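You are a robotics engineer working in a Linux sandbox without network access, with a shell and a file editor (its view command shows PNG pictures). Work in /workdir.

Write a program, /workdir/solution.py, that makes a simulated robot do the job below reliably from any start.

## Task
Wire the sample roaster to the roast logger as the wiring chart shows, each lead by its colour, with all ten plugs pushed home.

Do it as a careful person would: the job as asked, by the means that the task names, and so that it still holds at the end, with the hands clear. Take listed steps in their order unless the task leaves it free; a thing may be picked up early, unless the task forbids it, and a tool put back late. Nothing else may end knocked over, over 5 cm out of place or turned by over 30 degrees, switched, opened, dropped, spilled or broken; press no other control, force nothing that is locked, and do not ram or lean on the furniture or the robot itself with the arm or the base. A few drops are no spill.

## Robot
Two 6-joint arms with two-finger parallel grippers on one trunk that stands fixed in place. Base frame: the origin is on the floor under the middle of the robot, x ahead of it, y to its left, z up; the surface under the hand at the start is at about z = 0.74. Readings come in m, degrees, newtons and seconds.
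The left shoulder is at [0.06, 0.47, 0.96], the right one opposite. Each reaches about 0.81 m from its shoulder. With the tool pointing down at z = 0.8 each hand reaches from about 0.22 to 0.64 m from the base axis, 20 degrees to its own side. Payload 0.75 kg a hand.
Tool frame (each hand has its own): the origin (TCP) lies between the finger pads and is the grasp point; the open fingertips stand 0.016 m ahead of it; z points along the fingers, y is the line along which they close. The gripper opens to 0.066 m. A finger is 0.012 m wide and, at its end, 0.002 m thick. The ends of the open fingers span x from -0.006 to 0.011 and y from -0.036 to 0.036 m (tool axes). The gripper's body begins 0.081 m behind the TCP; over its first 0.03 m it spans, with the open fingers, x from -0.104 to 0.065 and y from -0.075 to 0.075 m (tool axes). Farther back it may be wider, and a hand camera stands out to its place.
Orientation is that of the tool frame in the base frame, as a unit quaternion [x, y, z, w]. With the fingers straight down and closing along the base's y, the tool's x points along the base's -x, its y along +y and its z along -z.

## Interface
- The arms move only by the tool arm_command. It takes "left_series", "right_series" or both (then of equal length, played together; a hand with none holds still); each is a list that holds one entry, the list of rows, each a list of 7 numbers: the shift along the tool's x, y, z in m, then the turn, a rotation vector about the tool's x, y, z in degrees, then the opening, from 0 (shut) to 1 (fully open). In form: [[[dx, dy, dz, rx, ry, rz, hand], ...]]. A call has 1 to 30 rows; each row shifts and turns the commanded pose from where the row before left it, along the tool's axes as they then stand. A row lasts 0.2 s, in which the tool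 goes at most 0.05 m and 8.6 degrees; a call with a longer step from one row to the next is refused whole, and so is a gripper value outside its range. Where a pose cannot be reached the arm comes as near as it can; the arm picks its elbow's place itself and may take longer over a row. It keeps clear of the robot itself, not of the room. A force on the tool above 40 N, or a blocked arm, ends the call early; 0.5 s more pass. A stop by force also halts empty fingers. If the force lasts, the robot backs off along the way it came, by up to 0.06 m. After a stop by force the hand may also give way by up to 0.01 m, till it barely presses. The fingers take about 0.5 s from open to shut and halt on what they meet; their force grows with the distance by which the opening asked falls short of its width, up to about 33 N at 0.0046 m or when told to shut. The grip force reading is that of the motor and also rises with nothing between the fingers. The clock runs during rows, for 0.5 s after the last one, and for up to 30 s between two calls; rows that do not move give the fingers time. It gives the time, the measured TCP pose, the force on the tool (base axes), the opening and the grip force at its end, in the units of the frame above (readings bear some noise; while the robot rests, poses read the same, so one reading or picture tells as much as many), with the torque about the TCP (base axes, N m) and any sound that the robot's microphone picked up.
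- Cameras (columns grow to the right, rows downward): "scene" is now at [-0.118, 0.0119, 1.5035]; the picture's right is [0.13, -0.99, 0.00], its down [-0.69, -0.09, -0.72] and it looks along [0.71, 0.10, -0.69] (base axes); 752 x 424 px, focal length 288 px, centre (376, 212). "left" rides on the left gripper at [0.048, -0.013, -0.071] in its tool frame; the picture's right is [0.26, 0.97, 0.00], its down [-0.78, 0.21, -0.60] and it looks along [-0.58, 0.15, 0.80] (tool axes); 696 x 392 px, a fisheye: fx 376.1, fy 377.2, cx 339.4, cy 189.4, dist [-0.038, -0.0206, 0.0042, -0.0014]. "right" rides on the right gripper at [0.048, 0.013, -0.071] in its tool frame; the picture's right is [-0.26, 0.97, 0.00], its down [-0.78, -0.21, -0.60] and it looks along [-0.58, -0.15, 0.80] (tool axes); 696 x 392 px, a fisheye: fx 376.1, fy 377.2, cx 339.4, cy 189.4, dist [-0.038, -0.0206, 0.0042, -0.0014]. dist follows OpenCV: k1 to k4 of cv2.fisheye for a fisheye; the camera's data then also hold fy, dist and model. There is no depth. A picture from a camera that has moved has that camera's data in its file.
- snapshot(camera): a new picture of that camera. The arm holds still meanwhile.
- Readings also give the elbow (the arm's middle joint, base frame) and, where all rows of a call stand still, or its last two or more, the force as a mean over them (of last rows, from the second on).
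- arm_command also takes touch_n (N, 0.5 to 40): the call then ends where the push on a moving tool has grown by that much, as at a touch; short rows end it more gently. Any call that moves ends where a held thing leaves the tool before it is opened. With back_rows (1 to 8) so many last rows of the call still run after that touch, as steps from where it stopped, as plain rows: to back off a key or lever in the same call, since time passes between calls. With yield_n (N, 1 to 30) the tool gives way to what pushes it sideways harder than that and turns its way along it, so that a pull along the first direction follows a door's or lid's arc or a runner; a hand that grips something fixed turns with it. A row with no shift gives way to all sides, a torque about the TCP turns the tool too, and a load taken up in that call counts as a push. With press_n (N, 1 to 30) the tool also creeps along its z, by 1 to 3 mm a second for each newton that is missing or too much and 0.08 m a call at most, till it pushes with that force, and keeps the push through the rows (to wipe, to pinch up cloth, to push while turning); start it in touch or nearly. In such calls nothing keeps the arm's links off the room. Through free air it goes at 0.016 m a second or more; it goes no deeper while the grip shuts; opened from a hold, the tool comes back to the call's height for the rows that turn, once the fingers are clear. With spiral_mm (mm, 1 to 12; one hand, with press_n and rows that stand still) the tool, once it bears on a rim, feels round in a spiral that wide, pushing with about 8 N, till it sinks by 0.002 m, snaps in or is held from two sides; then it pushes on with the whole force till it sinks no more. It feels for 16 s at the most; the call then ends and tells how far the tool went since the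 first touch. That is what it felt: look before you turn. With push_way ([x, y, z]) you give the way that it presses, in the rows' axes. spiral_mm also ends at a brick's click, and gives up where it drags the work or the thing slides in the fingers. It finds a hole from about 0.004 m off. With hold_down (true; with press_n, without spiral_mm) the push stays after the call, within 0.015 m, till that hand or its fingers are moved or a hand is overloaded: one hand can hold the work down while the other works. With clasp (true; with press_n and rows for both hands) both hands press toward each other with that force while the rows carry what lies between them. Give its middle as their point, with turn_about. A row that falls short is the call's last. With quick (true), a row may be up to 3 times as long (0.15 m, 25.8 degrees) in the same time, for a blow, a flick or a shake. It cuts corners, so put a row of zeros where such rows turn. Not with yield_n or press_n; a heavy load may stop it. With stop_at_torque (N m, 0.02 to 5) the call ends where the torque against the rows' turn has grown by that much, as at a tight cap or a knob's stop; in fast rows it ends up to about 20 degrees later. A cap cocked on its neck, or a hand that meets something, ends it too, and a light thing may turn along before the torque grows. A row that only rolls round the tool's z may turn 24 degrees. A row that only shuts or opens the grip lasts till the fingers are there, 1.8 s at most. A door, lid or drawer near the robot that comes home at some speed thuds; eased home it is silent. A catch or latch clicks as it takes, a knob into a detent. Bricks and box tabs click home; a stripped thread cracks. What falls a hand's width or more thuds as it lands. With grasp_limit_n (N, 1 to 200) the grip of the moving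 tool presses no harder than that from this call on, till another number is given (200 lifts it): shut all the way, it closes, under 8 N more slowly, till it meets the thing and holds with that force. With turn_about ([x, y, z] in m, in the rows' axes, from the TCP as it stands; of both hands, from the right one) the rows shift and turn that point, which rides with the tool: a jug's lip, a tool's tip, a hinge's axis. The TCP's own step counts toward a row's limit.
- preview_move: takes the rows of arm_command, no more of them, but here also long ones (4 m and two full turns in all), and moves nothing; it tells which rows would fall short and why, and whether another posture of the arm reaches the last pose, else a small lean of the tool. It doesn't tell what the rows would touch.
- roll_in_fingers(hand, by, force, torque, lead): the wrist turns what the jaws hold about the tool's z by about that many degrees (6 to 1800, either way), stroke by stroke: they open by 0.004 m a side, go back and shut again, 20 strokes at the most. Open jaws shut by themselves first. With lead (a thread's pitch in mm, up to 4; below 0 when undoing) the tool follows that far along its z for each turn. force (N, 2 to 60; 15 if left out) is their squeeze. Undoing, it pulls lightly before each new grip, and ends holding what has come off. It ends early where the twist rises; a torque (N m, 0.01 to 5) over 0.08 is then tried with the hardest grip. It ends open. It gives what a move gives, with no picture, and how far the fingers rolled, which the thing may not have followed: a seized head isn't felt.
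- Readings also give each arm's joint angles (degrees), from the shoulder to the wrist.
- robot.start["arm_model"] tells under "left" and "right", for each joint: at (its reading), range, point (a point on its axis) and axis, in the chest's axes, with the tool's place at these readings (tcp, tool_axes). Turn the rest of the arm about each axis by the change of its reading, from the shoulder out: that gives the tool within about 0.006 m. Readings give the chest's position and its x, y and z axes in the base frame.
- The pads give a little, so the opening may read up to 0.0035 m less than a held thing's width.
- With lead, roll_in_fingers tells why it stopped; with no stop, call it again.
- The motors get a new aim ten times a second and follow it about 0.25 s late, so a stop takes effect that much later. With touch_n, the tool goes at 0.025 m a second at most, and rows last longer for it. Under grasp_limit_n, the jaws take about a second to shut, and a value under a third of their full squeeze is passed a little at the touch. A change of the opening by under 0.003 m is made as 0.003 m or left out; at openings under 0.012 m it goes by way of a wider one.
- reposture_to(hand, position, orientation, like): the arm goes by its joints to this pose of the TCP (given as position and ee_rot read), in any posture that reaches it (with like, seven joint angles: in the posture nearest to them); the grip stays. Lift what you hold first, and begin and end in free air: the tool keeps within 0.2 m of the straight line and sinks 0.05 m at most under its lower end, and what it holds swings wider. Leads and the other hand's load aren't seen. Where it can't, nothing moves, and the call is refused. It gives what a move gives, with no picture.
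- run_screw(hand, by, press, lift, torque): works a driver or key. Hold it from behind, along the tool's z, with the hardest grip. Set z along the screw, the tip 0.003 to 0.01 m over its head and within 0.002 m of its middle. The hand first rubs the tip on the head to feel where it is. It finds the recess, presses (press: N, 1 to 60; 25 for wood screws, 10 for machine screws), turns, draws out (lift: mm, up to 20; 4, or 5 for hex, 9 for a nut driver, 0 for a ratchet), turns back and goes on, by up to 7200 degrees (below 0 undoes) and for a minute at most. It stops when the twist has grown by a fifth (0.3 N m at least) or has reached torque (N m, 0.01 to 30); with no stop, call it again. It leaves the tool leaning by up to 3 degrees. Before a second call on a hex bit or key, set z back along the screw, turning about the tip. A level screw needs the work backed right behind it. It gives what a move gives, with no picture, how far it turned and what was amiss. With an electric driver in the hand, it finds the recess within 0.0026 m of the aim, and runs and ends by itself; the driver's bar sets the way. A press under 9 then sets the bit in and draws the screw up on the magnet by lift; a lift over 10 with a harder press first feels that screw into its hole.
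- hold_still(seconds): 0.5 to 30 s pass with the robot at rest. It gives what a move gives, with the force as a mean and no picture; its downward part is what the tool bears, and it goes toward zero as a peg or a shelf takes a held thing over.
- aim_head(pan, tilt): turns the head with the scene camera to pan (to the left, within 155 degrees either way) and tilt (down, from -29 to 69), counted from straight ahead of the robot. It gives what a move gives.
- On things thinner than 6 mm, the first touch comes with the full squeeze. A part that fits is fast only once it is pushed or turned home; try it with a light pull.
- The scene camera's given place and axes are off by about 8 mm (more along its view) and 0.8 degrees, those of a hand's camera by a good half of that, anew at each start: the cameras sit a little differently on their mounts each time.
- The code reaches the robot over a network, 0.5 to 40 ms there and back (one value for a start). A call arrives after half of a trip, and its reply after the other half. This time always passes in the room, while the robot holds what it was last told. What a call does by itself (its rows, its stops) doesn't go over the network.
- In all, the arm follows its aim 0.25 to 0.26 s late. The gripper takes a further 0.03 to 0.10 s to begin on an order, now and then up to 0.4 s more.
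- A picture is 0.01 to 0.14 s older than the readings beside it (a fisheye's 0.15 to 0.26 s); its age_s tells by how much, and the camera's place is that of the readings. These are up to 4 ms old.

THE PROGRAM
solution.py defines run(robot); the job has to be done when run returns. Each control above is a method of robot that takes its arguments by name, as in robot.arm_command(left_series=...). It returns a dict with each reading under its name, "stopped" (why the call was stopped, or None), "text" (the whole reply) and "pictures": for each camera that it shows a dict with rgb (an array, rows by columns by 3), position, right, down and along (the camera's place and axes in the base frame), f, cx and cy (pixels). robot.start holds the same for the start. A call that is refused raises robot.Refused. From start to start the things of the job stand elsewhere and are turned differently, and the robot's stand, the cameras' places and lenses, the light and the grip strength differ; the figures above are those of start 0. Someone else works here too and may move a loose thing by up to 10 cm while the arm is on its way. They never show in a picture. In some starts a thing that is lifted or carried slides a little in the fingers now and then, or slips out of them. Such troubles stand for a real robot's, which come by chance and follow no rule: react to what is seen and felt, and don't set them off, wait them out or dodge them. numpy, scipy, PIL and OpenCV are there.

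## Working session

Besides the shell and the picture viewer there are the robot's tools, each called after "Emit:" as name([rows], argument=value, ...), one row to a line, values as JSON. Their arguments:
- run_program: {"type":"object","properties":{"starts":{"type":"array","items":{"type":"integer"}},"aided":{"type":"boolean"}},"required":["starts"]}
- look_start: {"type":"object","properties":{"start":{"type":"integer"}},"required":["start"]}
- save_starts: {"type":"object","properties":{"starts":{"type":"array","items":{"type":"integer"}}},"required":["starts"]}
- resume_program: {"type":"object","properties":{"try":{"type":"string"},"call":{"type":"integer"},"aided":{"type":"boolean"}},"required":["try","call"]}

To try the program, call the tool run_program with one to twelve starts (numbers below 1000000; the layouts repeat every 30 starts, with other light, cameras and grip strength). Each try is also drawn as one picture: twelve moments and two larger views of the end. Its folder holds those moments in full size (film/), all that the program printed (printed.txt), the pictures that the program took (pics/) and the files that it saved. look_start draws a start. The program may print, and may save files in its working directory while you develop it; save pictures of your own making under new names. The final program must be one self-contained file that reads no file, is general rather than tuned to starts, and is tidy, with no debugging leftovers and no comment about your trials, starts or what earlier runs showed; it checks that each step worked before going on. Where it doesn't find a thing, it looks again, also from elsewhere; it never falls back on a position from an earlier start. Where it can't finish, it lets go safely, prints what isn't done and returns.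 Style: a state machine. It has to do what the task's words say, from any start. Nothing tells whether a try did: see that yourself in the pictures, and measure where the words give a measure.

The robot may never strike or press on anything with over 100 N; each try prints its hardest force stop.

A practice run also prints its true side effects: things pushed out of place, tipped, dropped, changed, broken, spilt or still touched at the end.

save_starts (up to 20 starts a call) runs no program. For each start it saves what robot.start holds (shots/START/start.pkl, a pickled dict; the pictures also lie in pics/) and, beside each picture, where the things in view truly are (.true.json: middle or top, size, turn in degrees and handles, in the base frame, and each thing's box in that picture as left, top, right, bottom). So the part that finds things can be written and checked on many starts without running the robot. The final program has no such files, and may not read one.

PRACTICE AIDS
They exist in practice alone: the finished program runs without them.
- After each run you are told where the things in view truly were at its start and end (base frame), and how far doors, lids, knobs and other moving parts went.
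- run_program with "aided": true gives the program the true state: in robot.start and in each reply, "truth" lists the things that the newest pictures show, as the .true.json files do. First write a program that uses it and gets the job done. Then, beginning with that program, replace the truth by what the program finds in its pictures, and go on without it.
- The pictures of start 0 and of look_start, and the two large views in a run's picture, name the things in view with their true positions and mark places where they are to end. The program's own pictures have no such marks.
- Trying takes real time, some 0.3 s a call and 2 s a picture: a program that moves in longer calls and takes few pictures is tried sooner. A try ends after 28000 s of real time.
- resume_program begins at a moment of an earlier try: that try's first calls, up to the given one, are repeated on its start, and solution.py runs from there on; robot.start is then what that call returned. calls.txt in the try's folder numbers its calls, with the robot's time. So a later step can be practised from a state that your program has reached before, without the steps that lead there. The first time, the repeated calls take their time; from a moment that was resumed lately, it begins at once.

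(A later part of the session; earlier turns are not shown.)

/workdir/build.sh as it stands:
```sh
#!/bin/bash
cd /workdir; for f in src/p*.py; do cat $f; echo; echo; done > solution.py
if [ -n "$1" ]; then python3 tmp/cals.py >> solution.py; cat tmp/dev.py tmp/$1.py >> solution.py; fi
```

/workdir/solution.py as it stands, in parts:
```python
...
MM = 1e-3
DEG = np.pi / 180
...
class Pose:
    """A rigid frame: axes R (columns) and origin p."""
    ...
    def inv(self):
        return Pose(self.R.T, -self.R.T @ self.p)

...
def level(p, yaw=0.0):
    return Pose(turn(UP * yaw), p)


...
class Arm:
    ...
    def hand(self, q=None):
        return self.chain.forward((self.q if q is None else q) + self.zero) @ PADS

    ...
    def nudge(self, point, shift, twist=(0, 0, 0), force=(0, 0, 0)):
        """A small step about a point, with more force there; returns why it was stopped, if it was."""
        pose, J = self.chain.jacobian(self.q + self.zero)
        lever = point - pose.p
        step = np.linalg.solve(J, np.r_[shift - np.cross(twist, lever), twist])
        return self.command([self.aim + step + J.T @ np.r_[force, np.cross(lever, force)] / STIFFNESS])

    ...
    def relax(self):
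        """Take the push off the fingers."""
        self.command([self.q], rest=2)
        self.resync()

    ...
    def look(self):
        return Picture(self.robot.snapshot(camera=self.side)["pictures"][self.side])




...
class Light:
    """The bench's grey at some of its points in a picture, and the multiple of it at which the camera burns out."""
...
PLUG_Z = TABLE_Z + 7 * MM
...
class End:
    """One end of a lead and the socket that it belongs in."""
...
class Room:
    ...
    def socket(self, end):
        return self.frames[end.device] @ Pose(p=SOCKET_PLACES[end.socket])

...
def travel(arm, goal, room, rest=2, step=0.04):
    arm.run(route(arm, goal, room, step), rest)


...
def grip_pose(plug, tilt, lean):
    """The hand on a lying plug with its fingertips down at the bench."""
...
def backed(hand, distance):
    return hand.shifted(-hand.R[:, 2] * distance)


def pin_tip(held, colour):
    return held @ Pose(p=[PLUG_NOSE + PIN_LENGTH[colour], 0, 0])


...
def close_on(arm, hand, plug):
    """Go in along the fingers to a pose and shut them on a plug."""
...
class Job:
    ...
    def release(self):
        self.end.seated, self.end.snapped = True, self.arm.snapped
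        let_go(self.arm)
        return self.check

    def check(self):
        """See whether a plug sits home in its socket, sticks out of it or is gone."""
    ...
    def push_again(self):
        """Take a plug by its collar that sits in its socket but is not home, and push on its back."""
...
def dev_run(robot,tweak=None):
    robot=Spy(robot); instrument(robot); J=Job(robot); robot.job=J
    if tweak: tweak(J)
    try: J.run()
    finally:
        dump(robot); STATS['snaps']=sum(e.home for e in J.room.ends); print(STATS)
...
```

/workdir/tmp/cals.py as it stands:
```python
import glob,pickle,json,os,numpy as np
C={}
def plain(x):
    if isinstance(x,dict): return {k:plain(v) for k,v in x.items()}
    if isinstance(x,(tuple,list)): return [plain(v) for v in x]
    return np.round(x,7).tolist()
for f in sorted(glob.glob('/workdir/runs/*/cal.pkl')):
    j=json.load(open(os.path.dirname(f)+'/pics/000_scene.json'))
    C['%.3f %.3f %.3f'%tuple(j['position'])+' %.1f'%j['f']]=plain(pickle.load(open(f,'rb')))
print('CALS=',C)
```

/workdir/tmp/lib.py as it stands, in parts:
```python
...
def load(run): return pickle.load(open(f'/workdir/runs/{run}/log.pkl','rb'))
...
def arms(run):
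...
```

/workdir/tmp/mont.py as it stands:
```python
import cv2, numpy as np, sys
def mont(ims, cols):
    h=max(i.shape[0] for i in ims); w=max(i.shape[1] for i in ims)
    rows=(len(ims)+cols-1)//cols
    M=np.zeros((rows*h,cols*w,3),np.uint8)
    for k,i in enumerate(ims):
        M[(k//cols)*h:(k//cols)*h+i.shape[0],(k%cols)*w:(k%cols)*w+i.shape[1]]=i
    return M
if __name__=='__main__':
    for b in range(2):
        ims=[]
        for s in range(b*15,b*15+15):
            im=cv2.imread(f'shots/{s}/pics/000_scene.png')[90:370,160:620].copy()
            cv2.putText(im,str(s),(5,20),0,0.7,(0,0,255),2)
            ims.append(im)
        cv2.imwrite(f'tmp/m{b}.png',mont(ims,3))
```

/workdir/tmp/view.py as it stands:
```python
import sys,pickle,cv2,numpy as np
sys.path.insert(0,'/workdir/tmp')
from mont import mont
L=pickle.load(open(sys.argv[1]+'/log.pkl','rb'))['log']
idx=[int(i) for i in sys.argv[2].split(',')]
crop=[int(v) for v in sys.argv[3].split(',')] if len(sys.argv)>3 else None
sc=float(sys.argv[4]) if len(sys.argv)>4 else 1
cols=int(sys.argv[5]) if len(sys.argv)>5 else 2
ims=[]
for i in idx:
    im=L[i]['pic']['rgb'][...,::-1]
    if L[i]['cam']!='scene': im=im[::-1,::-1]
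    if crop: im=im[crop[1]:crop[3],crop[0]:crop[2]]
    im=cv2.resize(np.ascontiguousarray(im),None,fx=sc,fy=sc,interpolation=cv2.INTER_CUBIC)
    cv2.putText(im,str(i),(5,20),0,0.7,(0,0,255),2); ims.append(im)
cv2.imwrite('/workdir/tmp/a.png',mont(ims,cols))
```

View /workdir/tmp/a.png

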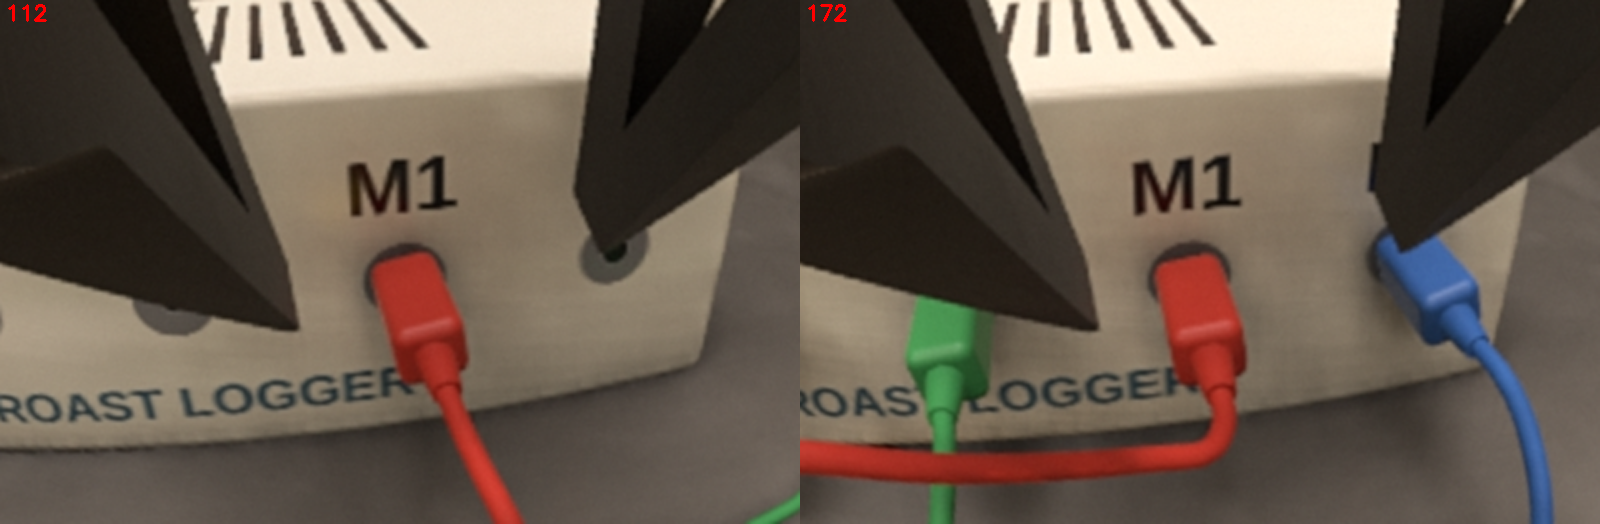

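```bash
cd /workdir; grep -n "#12[789]\|#13[0-3]" -B1 runs/025_start61/notes.txt | cut -c1-200 | grep -v "^--" | head -40; python3 tmp/view.py runs/025_start61 127,128,129,130,131,134 0,0,752,424 1 2
```

```text
114-465 locate the yellow plug for socket 2 of the logger
115:     seek_plug [ 367.7 -273.3  746.5] [ -3.1   1.8 -89.6] #128 1.00 1.00 0.33 0.33 1.00 1.00
117-467 grasp the yellow plug for socket 2 of the logger
118:     sight_plug [ 367.1 -273.9  746.1] [ -1.2   2.2 -88. ] #129 1.00 1.00
119:     creep 11: (-1.4 0.3 0.0) (-0.0 0.3 0.1) (1.6 -0.4 0.4) #129
120:     close_on 0.0129 [1.3 0.1 8.9] [ 179.5  -32.  -179.9] #129
121:     sight_held [-2.1 -0.1 15.6] [179.6 -27.3 178.1] #130 0.59 0.59 0.65 0.65 0.57 0.57
122-484 carry the yellow plug for socket 2 of the logger
123:     sight_held [-0.  -0.3 11.5] [ 179.6  -32.1 -178.3] #131 0.68 0.68 0.69 0.69 0.68 0.69
124-486 line_up the yellow plug for socket 2 of the logger
125:     creep 13: (-19.2 0.3 -0.4) (-16.2 0.3 0.4) (-14.3 0.3 0.1) #131
126:     sight_held [ 0.  -0.2 11.2] [ 179.6  -31.6 -179.3] #132 0.69 0.69 0.75 0.75 0.74 0.74
127:     sight_front [ 488.  -224.6  782.6] #132 0.80
128-502 insert the yellow plug for socket 2 of the logger
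129:     creep 16: (-3.8 -0.5 0.5) (-2.8 -0.4 -0.7) (-2.3 -0.2 -0.4) (-0.7 -1.0 -0.3) (0.6 0.2 -0.7) (2.9 -0.1 -0.1) (3.9 -0.0 -0.6) (4.2 0.1 -0.6) (4.9 0.2 -0.7) (5.5 0.2 -0.8) #132
130-      TEXT 522 ['heard: snap']
131:     press 5: (7.4 0.1 -0.6 10N) (9.3 0.1 -0.5 18N) (11.1 0.1 -0.8 26N) (15.4 -0.2 -0.7 22N) (15.6 -0.1 -0.8 24N) q [ 44.  33. 101. -42.  30.  82.] #132
133-526 check the yellow plug for socket 2 of the logger
134:     sight_front [ 488.  -224.5  782.7] #133 0.99
135:     sight_seated [-13.2   0.1  -0.2] [-3.3  1.1 -1. ] #133 1.00 1.00 1.00 1.00 0.49 0.49
```

View /workdir/tmp/a.png

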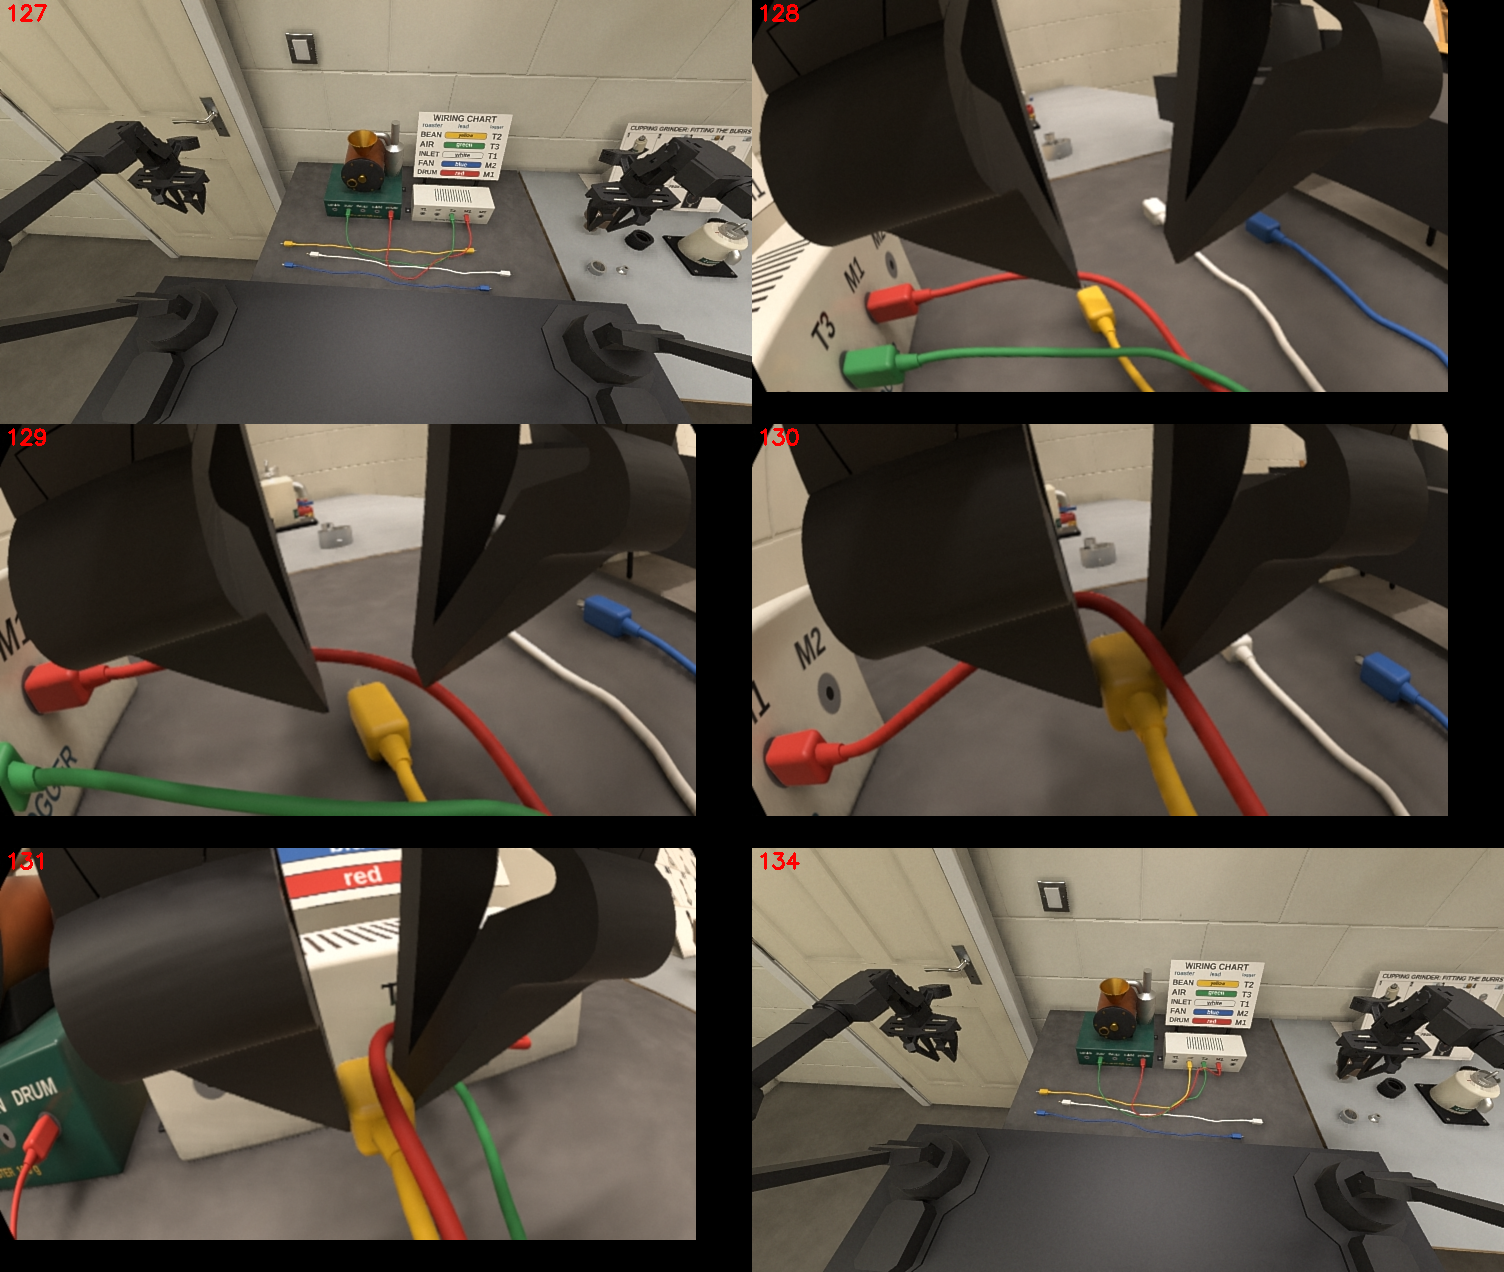

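```bash
cd /workdir; tail -5 runs/025_start61/calls.txt | cut -c1-150; grep -n "_seated\|^[0-9]* check" runs/025_start61/notes.txt | paste - - | sed -E 's/.*check the (.*) plug for socket (.) of the ([a-z]*).*seated \[ *([-0-9.]+).*/\3 \2 \1 \4/' | sort -s -k1,2 | paste - - | awk '{print $1,$2,$3,$4,$8}' | tr '\n' ';'
cat > tmp/mkres.py <<'E'
# usage: mkres.py RUN CALL  -> prints RES constant for a resumed dev run
import sys,pickle,numpy as np
run,call=sys.argv[1],int(sys.argv[2])
def plain(x):
    if isinstance(x,dict): return {k:plain(v) for k,v in x.items()}
    if isinstance(x,(tuple,list)): return [plain(v) for v in x]
    if isinstance(x,(str,bool,int,type(None))): return x
    if isinstance(x,np.bool_): return bool(x)
    return np.round(x,7).tolist()
D=pickle.load(open(f'/workdir/runs/{run}/log.pkl','rb')); S=D['start']
nxt=[l for l in D['log'] if l['n']>call]; l=nxt[0] if nxt else D['log'][-1]
grey={s:[x['grey'] for x in D['log'] if x['cam']==s and x['grey'] is not None][-1:] for s in ('left','right')}
print('RES=',plain(dict(start={k:S[k] for k in ('arm_model','chest axes','chest position')},cams={s:{k:v for k,v in S['pictures'][s].items() if k in('right','down','along','position','f','cx','cy')} for s in('left','right')},
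  cal=pickle.load(open(f'/workdir/runs/{run}/cal.pkl','rb')),frames=l['frames'],ends=[list(e) for e in l['ends']],grey=grey)))
print('''
def resume(robot,first):
    class R:
        Refused=robot.Refused
        start={**robot.start,**RES['start'],'pictures':{s:{**c,'rgb':np.zeros((2,2,3))} for s,c in RES['cams'].items()}}
        def __getattr__(s,n): return getattr(robot,n)
    def tweak(J):
        Z,F,E=RES['cal']; P=lambda v:Pose(np.array(v[0]),v[1])
        for n,a in J.arms.items():
            a.zero=np.array(Z[n][0]); a.mount=P(Z[n][1:]); a.opening=a.width
            for g in RES['grey'][a.side]: a.light=Light.__new__(Light); a.light.grey=np.array(g[0],np.float32); a.light.ceiling=g[1]
        J.room.frames={k:P(v) for k,v in RES['frames'].items()}; J.scene_eye=P(E)
        J.room.ends=[End(*e) for e in RES['ends']]
        for e in J.room.ends: e.snapped=e.home=e.seated
        def start(): return first(J)
        J.find_devices=start
    dev_run(R(),tweak)
def true_plug(J,colour,near):
    t=min((t for t in J.robot.truth if t['name']==colour+' plug'),key=lambda t:np.linalg.norm(np.array(t['centre'])-near)); return t['centre'],t['yaw'],t['tilt']
''')
E
cat > tmp/e20.py <<'E'
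def first(J):
    E={(e.colour,e.device):e for e in J.room.ends}
    def show(tag): J.arm.look(); print(tag,true_plug(J,J.end.colour,J.room.socket(J.end).p),J.arm.snapped,J.arm.force)
    J.end=E['red','logger']; J.check(); show('before'); J.push_again(); show('pushed'); J.release(); J.check(); show('after')
    J.end=E['blue','logger']; J.check(); show('blue before')
    arm=J.arm; held=grip_pose(level([0,0,PLUG_Z]),32*DEG,0).inv()@level([0,0,PLUG_Z]); arm.opening=0.022
    travel(arm,backed(J.plug@held.inv(),0.032),J.room); close_on(arm,J.plug@held.inv(),J.plug); show('gripped')
    x=J.room.socket(J.end).R[:,0]; p0=arm.hand().p
    for k in range(10):
        arm.nudge(J.plug.p,-x*0.4*MM,force=-2*x); show('pull %d %.1f %s'%(k,(arm.hand().p-p0)@x*1000,arm.reply['text'].partition('heard:')[2][:20]))
        if (arm.hand().p-p0)@x<-0.0022: break
    J.release(); J.check(); show('let go'); J.push_again(); show('pushed'); J.release(); J.check(); show('after')
    return J.finish
def run(robot): resume(robot,first)
E
./build.sh full; python3 tmp/mkres.py 025_start61 844 >> solution.py; cat tmp/e20.py >> solution.py
```

```text
840 1051.3 s arm_command
841 1051.3 s snapshot
842 1053.0 s arm_command
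843 1053.0 s snapshot
844 1057.8 s arm_command
logger 1 white -13.5 -13.5;logger 2 yellow -13.2 -13.3;logger 3 green -13.5 -13.2;logger 4 red -13.4 -14.1;logger 5 blue -12.7 -12.7;roaster 1 yellow -14.2 -14.3;roaster 2 green -13.3 -13.9;roaster 3 white -13.9 -14.2;roaster 4 blue -14.3 -14.3;roaster 5 red -13.9 -13.9;
```

Emit:
resume_program(try="025_start61", call=844, aided=true)

```text
start 61: the program ran to its end; ended at 1152 s after 93 calls; force stops 2, the hardest at 40 N; side effects: none; picture: runs/026_start61/film.png
truly, at the start (base frame, m): yellow lead middle [0.361, 0.034, 0.743]; yellow plug middle [0.356, 0.337, 0.747], turned 1.0 degrees; yellow plug middle [0.367, -0.269, 0.747], turned 1.0 degrees; green lead middle [0.408, -0.168, 0.743]; green plug middle [0.376, 0.133, 0.747], turned 6.0 degrees; green plug middle [0.44, -0.469, 0.747], turned 6.0 degrees; white lead middle [0.305, -0.062, 0.743]; white plug middle [0.32, 0.24, 0.747], turned -3.0 degrees; white plug middle [0.29, -0.365, 0.747], turned -3.0 degrees; blue lead middle [0.257, 0.01, 0.743]; blue plug middle [0.277, 0.31, 0.747], turned -4.0 degrees; blue plug middle [0.238, -0.29, 0.747], turned -4.0 degrees; red lead middle [0.45, -0.119, 0.743]; red plug middle [0.412, 0.179, 0.747], turned 7.0 degrees; red plug middle [0.487, -0.417, 0.747], turned 7.0 degrees
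truly, at the end (base frame, m): yellow lead middle [0.348, -0.001, 0.757]; yellow plug middle [0.474, 0.195, 0.785], turned -90.0 degrees; yellow plug middle [0.474, -0.165, 0.785], turned 90.0 degrees; green lead middle [0.346, -0.035, 0.759]; green plug middle [0.474, 0.145, 0.785], turned -90.0 degrees; green plug middle [0.474, -0.215, 0.785], turned 90.0 degrees; white lead middle [0.326, -0.027, 0.758]; white plug middle [0.474, 0.095, 0.785], turned -90.0 degrees; white plug middle [0.474, -0.115, 0.785], turned 91.0 degrees; blue lead middle [0.341, -0.13, 0.759]; blue plug middle [0.472, 0.045, 0.785], turned -90.0 degrees; blue plug middle [0.471, -0.314, 0.784], turned 87.0 degrees; red lead middle [0.348, -0.1, 0.766]; red plug middle [0.472, -0.005, 0.785], turned -90.0 degrees; red plug middle [0.471, -0.265, 0.785], turned -80.0 degrees; new ring burr middle [0.326, -0.65, 0.751], turned -90.0 degrees
before ([0.47, -0.264, 0.785], -99.0, 89) False [-6.2 -4.8  2.9]
pushed ([0.471, -0.263, 0.785], -86.0, 91) False [-0.9 -0.7  3. ]
after ([0.471, -0.265, 0.785], -80.0, 91) False [-4.4 -3.4  0.4]
blue before ([0.472, -0.315, 0.785], 89.0, 90) False [ 6.1  5.4 -5.8]
gripped ([0.472, -0.315, 0.785], 90.0, 90) False [-7.3 -2.8  4.4]
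pull 0 0.0  ([0.472, -0.315, 0.785], 89.0, 90) False [-1.8 -2.2  4. ]
pull 1 -0.1  ([0.472, -0.315, 0.785], 89.0, 90) False [ 2.  -0.1  3.3]
pull 2 -0.1  ([0.472, -0.315, 0.785], 89.0, 91) False [6.7 2.8 5.1]
pull 3 -0.4  ([0.471, -0.315, 0.785], 89.0, 91) False [7.5 1.5 3.7]
pull 4 -2.0  ([0.47, -0.315, 0.784], 89.0, 91) False [10.3  1.7  6. ]
pull 5 -3.2  ([0.469, -0.315, 0.784], 89.0, 92) False [13.1  5.3  7.7]
let go ([0.469, -0.315, 0.784], 89.0, 92) False [ 6.6  6.1 -4.6]
pushed ([0.471, -0.314, 0.784], 86.0, 93) False [-0.5  1.2  0.2]
after ([0.471, -0.314, 0.784], 87.0, 92) False [-5.3 -5.2  1.1]
All ten plugs are home.
{'pecks': 0, 'snaps': np.int64(10), 'relays': 0, 'troubles': 0, 'again': 2}
```

```bash
cd /workdir; cut -c1-330 runs/026_start61/notes.txt | grep -v "sight_front"; python3 tmp/view.py runs/026_start61 0,2,3,13,14,15 150,130,550,392 1.3 3
```

```text
0 check the red plug for socket 4 of the logger
     sight_seated [-14.2   0.5  -0.2] [-6.9  0.4 -1.9] #0 1.00 1.00 1.00 1.00 0.52 0.51
3 push_again the red plug for socket 4 of the logger
     creep 9: (-2.5 -0.7 0.9) (-0.4 -0.5 0.2) (1.9 -0.3 -0.9) #1
     close_on 0.0062 [-18.5   0.3  24.7] [ 179.6  -41.6 -179.9] #1
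      TEXT 24 ['stopped in row 2 (right hand): the force on the tool passed its limit at 40 N (the readings are from after the']
     press 9: (9.7 0.5 -0.5 13N) (11.1 1.0 0.4 20N) (11.3 1.3 0.9 26N) (11.5 1.8 1.0 31N) (11.5 2.1 1.3 33N) (11.8 2.4 1.2 34N) (11.9 2.4 1.3 35N) (12.8 2.6 2.4 37N) (12.0 2.3 1.5 3N) q [  39.   25.  128. -102.   25.  141.] #1
25 release the red plug for socket 4 of the logger
28 check the red plug for socket 4 of the logger
     sight_seated [-14.2  -0.1  -0.1] [-7.4 -0.1 -0.6] #3 1.00 1.00 1.00 1.00 0.94 0.68
31 check the blue plug for socket 5 of the logger
     sight_seated [-12.9  -0.1  -0.2] [-19.7   0.4  -1.4] #5 1.00 0.86 1.00 0.85 0.47 0.44
     creep 9: (-2.4 -0.6 -2.0) (-0.5 0.2 -2.0) (2.6 -0.3 -0.4) #6
     close_on 0.0130 [ 0.  -0.5  8.5] [180.  -31.7 179.8] #6
59 release the blue plug for socket 5 of the logger
62 check the blue plug for socket 5 of the logger
     sight_seated [-16.3   0.   -0.4] [-23.2   0.2  -1.6] #14 1.00 0.77 1.00 0.71 1.00 0.49
65 push_again the blue plug for socket 5 of the logger
     creep 15: (-3.0 -0.1 -0.4) (-1.6 -1.4 0.9) (0.8 -0.2 -0.7) #15
     close_on 0.0057 [-18.3  -0.   25.3] [-179.9  -41.9  179.6] #15
      TEXT 85 ['stopped in row 2 (right hand): the force on the tool passed its limit at 40 N (the readings are from after the']
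     press 8: (7.7 0.3 0.1 9N) (10.5 0.8 1.7 16N) (10.7 1.4 1.1 29N) (10.8 1.5 1.1 35N) (11.1 1.9 1.5 35N) (11.2 1.8 1.4 36N) (11.7 2.2 1.9 37N) (12.2 1.1 2.0 1N) q [  31.   22.  134. -119.   24.  152.] #15
86 release the blue plug for socket 5 of the logger
89 check the blue plug for socket 5 of the logger
     sight_seated [-13.7   0.7  -0.5] [-15.   -0.2  -2.1] #17 1.00 0.90 1.00 0.77 0.36 0.28
92 finish the blue plug for socket 5 of the logger
```

View /workdir/tmp/a.png

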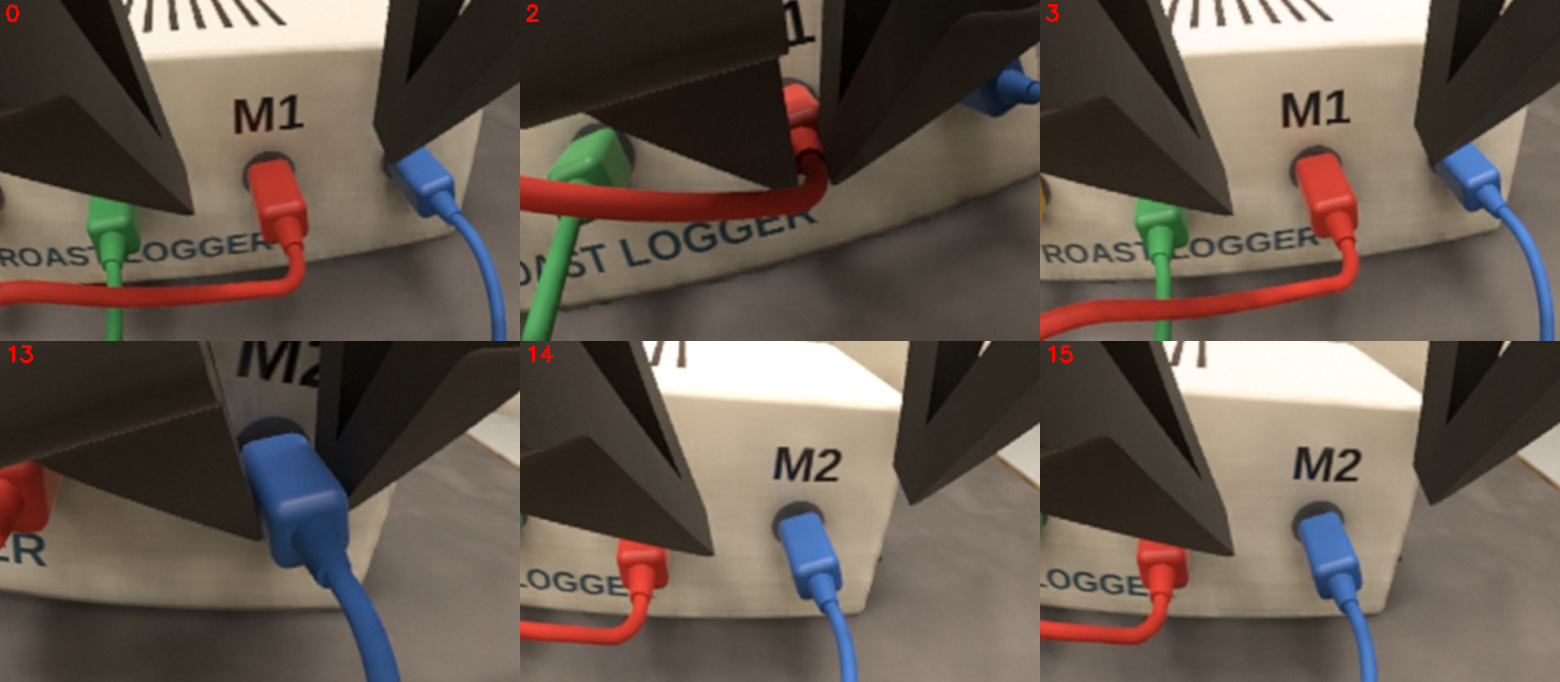

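```bash
cd /workdir; cat > tmp/e20.py <<'E'
def first(J):
    E={(e.colour,e.device):e for e in J.room.ends}
    def tp(): J.arm.look(); c,y,t=true_plug(J,J.end.colour,J.room.socket(J.end).p); return '%.0f %.0f %.0f y%.0f t%.0f'%(*np.array(c)*1000,y,t)
    for key,pulls in ((('blue','logger'),(2,4,5.5,7)),(('green','roaster'),(1.5,3.5,5,6.5))):
        J.end=E[key]; J.check(); print(key,tp())
        arm=J.arm; held=grip_pose(level([0,0,PLUG_Z]),32*DEG,0).inv()@level([0,0,PLUG_Z]); arm.opening=0.022
        travel(arm,backed(J.plug@held.inv(),0.032),J.room); close_on(arm,J.plug@held.inv(),J.plug)
        line=Pose(J.plug.R,J.room.socket(J.end).p); x=line.R[:,0]; p0=arm.hand().p; tip=pin_tip(arm.held,J.end.colour)
        for d in pulls:
            o=[]
            for k in range(16):
                arm.nudge(J.plug.p,-x*0.3*MM+0.5*np.r_[0,(p0-arm.hand().p)[1:]],force=-1.5*x); o.append('%.1f:%.0f%s'%((arm.hand().p-p0)@x*1000,arm.force[0],arm.reply['text'].partition('heard:')[2][:12].strip()))
                if (arm.hand().p-p0)@x<-d*MM: break
            arm.relax(); print(' pull',*o,'|',tp()); o=[]; arm.snapped=False
            for k in range(16):
                arm.nudge(J.plug.p,x*0.4*MM+0.5*np.r_[0,(p0-arm.hand().p)[1:]],force=2.5*x); o.append('%.1f:%.0f%s'%((arm.hand().p-p0)@x*1000,arm.force[0],arm.reply['text'].partition('heard:')[2][:6].strip()))
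                if np.linalg.norm(arm.force)>31: break
            arm.relax(); print(' push',*o,'|',tp())
        J.release(); J.check(); print(tp())
    return J.finish
def run(robot): resume(robot,first)
E
./build.sh full; python3 tmp/mkres.py 025_start61 844 >> solution.py; cat tmp/e20.py >> solution.py
```

```text
(no output)
```

Emit:
resume_program(try="025_start61", call=844, aided=true)

```text
start 61: the program ran to its end; ended at 1271 s after 228 calls; force stops 0; side effects: none; picture: runs/027_start61/film.png
truly, at the start (base frame, m): yellow lead middle [0.361, 0.034, 0.743]; yellow plug middle [0.356, 0.337, 0.747], turned 1.0 degrees; yellow plug middle [0.367, -0.269, 0.747], turned 1.0 degrees; green lead middle [0.408, -0.168, 0.743]; green plug middle [0.376, 0.133, 0.747], turned 6.0 degrees; green plug middle [0.44, -0.469, 0.747], turned 6.0 degrees; white lead middle [0.305, -0.062, 0.743]; white plug middle [0.32, 0.24, 0.747], turned -3.0 degrees; white plug middle [0.29, -0.365, 0.747], turned -3.0 degrees; blue lead middle [0.257, 0.01, 0.743]; blue plug middle [0.277, 0.31, 0.747], turned -4.0 degrees; blue plug middle [0.238, -0.29, 0.747], turned -4.0 degrees; red lead middle [0.45, -0.119, 0.743]; red plug middle [0.412, 0.179, 0.747], turned 7.0 degrees; red plug middle [0.487, -0.417, 0.747], turned 7.0 degrees
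truly, at the end (base frame, m): yellow lead middle [0.348, -0.001, 0.757]; yellow plug middle [0.474, 0.195, 0.785], turned -90.0 degrees; yellow plug middle [0.474, -0.165, 0.785], turned 90.0 degrees; green lead middle [0.345, -0.035, 0.759]; green plug middle [0.474, 0.145, 0.785], turned -90.0 degrees; green plug middle [0.474, -0.215, 0.785], turned 90.0 degrees; white lead middle [0.326, -0.027, 0.758]; white plug middle [0.474, 0.095, 0.785], turned -90.0 degrees; white plug middle [0.474, -0.115, 0.785], turned 90.0 degrees; blue lead middle [0.34, -0.13, 0.76]; blue plug middle [0.472, 0.045, 0.785], turned -90.0 degrees; blue plug middle [0.469, -0.314, 0.786], turned 89.0 degrees; red lead middle [0.349, -0.099, 0.767]; red plug middle [0.472, -0.005, 0.785], turned -90.0 degrees; red plug middle [0.47, -0.264, 0.785], turned -96.0 degrees; new ring burr middle [0.326, -0.65, 0.751], turned -90.0 degrees
('blue', 'logger') 472 -315 785 y89 t90
 pull 0.0:-8 -0.1:-4 -0.1:2 -0.2:5 -0.2:11 -0.4:11 -1.7:13 -3.1:13 | 468 -315 785 y89 t91
 push -3.2:-4 -3.1:-10 -3.0:-14 -1.7:-16 -0.4:-17 0.1:-21 0.4:-21 0.5:-28 0.6:-30 0.9:-37 | 472 -315 785 y89 t90
 pull 0.4:2 0.3:4 0.2:9 0.1:8 -0.5:8 -0.8:11 -2.5:13 -14.5:1pop | 455 -318 777 y88 t91
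 push -12.8:-1 -11.2:0 -8.8:-4 -8.7:-7 -8.5:-11 -8.1:-15 -7.8:-14 -6.8:-16 -6.4:-24 -3.7:-25 -3.4:-28 -2.8:-32 | 467 -313 787 y87 t85
 pull -3.3:-4 -3.2:2 -3.2:3 -3.3:6 -5.0:5 -13.1:1 | 457 -320 777 y88 t89
 push -9.2:-2 -7.7:-3 -8.0:-6 -7.8:-7 -5.6:-7 -5.5:-13 -5.4:-17 -3.8:-18 -3.0:-22 -1.9:-28 -1.6:-32 | 468 -314 787 y88 t86
 pull -1.9:3 -1.8:7 -2.0:4 -2.9:5 -4.6:7 -12.9:1 | 456 -318 777 y87 t88
 push -10.9:-2 -8.9:1 -6.4:-2 -6.0:-3 -5.8:-7 -5.1:-12 -4.9:-16 -4.6:-20 -2.0:-22 -1.2:-28 | 469 -314 786 y89 t86
469 -314 786 y89 t88
('green', 'roaster') 474 145 785 y-90 t90
 pull 0.1:-6 0.1:1 -0.0:-1 -0.0:3 -0.0:4 -0.0:7 -0.0:12 -0.5:10 -1.2:12 -2.4:13 | 472 145 784 y-89 t91
 push -2.5:-6 -2.6:-11 -2.4:-9 -1.8:-8 -1.3:-16 -0.7:-14 -0.4:-19 -0.2:-19 0.2:-22 0.3:-25 0.4:-30 | 474 145 785 y-89 t90
 pull 0.1:5 0.1:2 0.1:9 0.1:10 -0.2:14 -0.2:12 -1.8:12 -2.9:12 -3.2:16 -9.7:10pop | 464 145 782 y-89 t96
 push -10.3:-4 -10.3:-6 -10.2:-5 -10.1:-10 -9.9:-15 -9.6:-14 -9.5:-13 -9.0:-15 -4.9:-13 -4.5:-21 -4.3:-21 -4.0:-24 -3.8:-28 -3.8:-32 | 470 145 786 y-89 t87
 pull -3.7:-2 -3.7:2 -3.7:4 -4.2:4 -6.0:4 | 467 144 785 y-88 t90
 push -6.2:-8 -5.2:-6 -5.0:-10 -4.4:-10 -4.0:-11 -4.2:-15 -2.7:-12 0.6:-18snap 0.8:-19 0.8:-24 0.9:-29 | 474 145 785 y-90 t90
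 pull 0.9:1 0.9:6 0.9:2 0.9:7 0.9:13 0.6:6 0.4:13 -1.9:11 -2.5:10 -5.6:10 -6.5:11 | 466 145 783 y-89 t94
 push -6.6:-3 -6.4:-6 -6.0:-4 -5.8:-9 -5.8:-13 -5.7:-13 -5.3:-16 -4.6:-17 -4.1:-22 -0.3:-17 0.8:-22 0.9:-28 | 474 145 786 y-90 t87
474 145 785 y-90 t89
Not done: the blue plug for socket 5 of the logger.
{'pecks': 0, 'snaps': np.int64(9), 'relays': 0, 'troubles': 0, 'again': 0}
```

```bash
cd /workdir && ls && ls src tmp && wc -l src/*.py && cat build.sh
```

```text
build.sh
pics
runs
shots
solution.py
src
start0
tmp
src:
p1_base.py
p2_arm.py
p3_sight.py
p4_things.py
p5_calib.py
p6_plugs.py
p7_chart.py
p8_job.py

tmp:
__pycache__
a.png
an1.pkl
an1.py
an10.py
an11.py
an12.py
an13.py
an14.py
an2.pkl
an2.py
an20.py
an21.py
an22.py
an23.py
an24.py
an25.py
an26.py
an27.py
an28.py
an29.py
an3.py
an30.py
an31.py
an32.py
an4.py
an40.py
an41.py
an42.py
an43.py
an44.py
an5.py
an50.py
an51.py
an52.py
an53.py
an54.py
an55.py
an56.py
an6.py
an7.py
an8.py
an9.py
b.png
cals.py
dev.py
e1.py
e10.py
e11.py
e12.py
e2.py
e20.py
e3.py
e4.py
e5.py
e6.py
e7.py
e8.py
e9.py
ed.py
full.py
geo.py
head.py
left0.png
left1.png
left2.png
lib.py
m0.png
m1.png
mkres.py
mont.py
pan.py
plot.py
right0.png
right1.png
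right2.png
src_v0
src_v1
sum.sh
view.py
  132 src/p1_base.py
  232 src/p2_arm.py
  117 src/p3_sight.py
  330 src/p4_things.py
   95 src/p5_calib.py
  254 src/p6_plugs.py
   60 src/p7_chart.py
  297 src/p8_job.py
 1517 total
#!/bin/bash
cd /workdir; for f in src/p*.py; do cat $f; echo; echo; done > solution.py
if [ -n "$1" ]; then python3 tmp/cals.py >> solution.py; cat tmp/dev.py tmp/$1.py >> solution.py; fi
```

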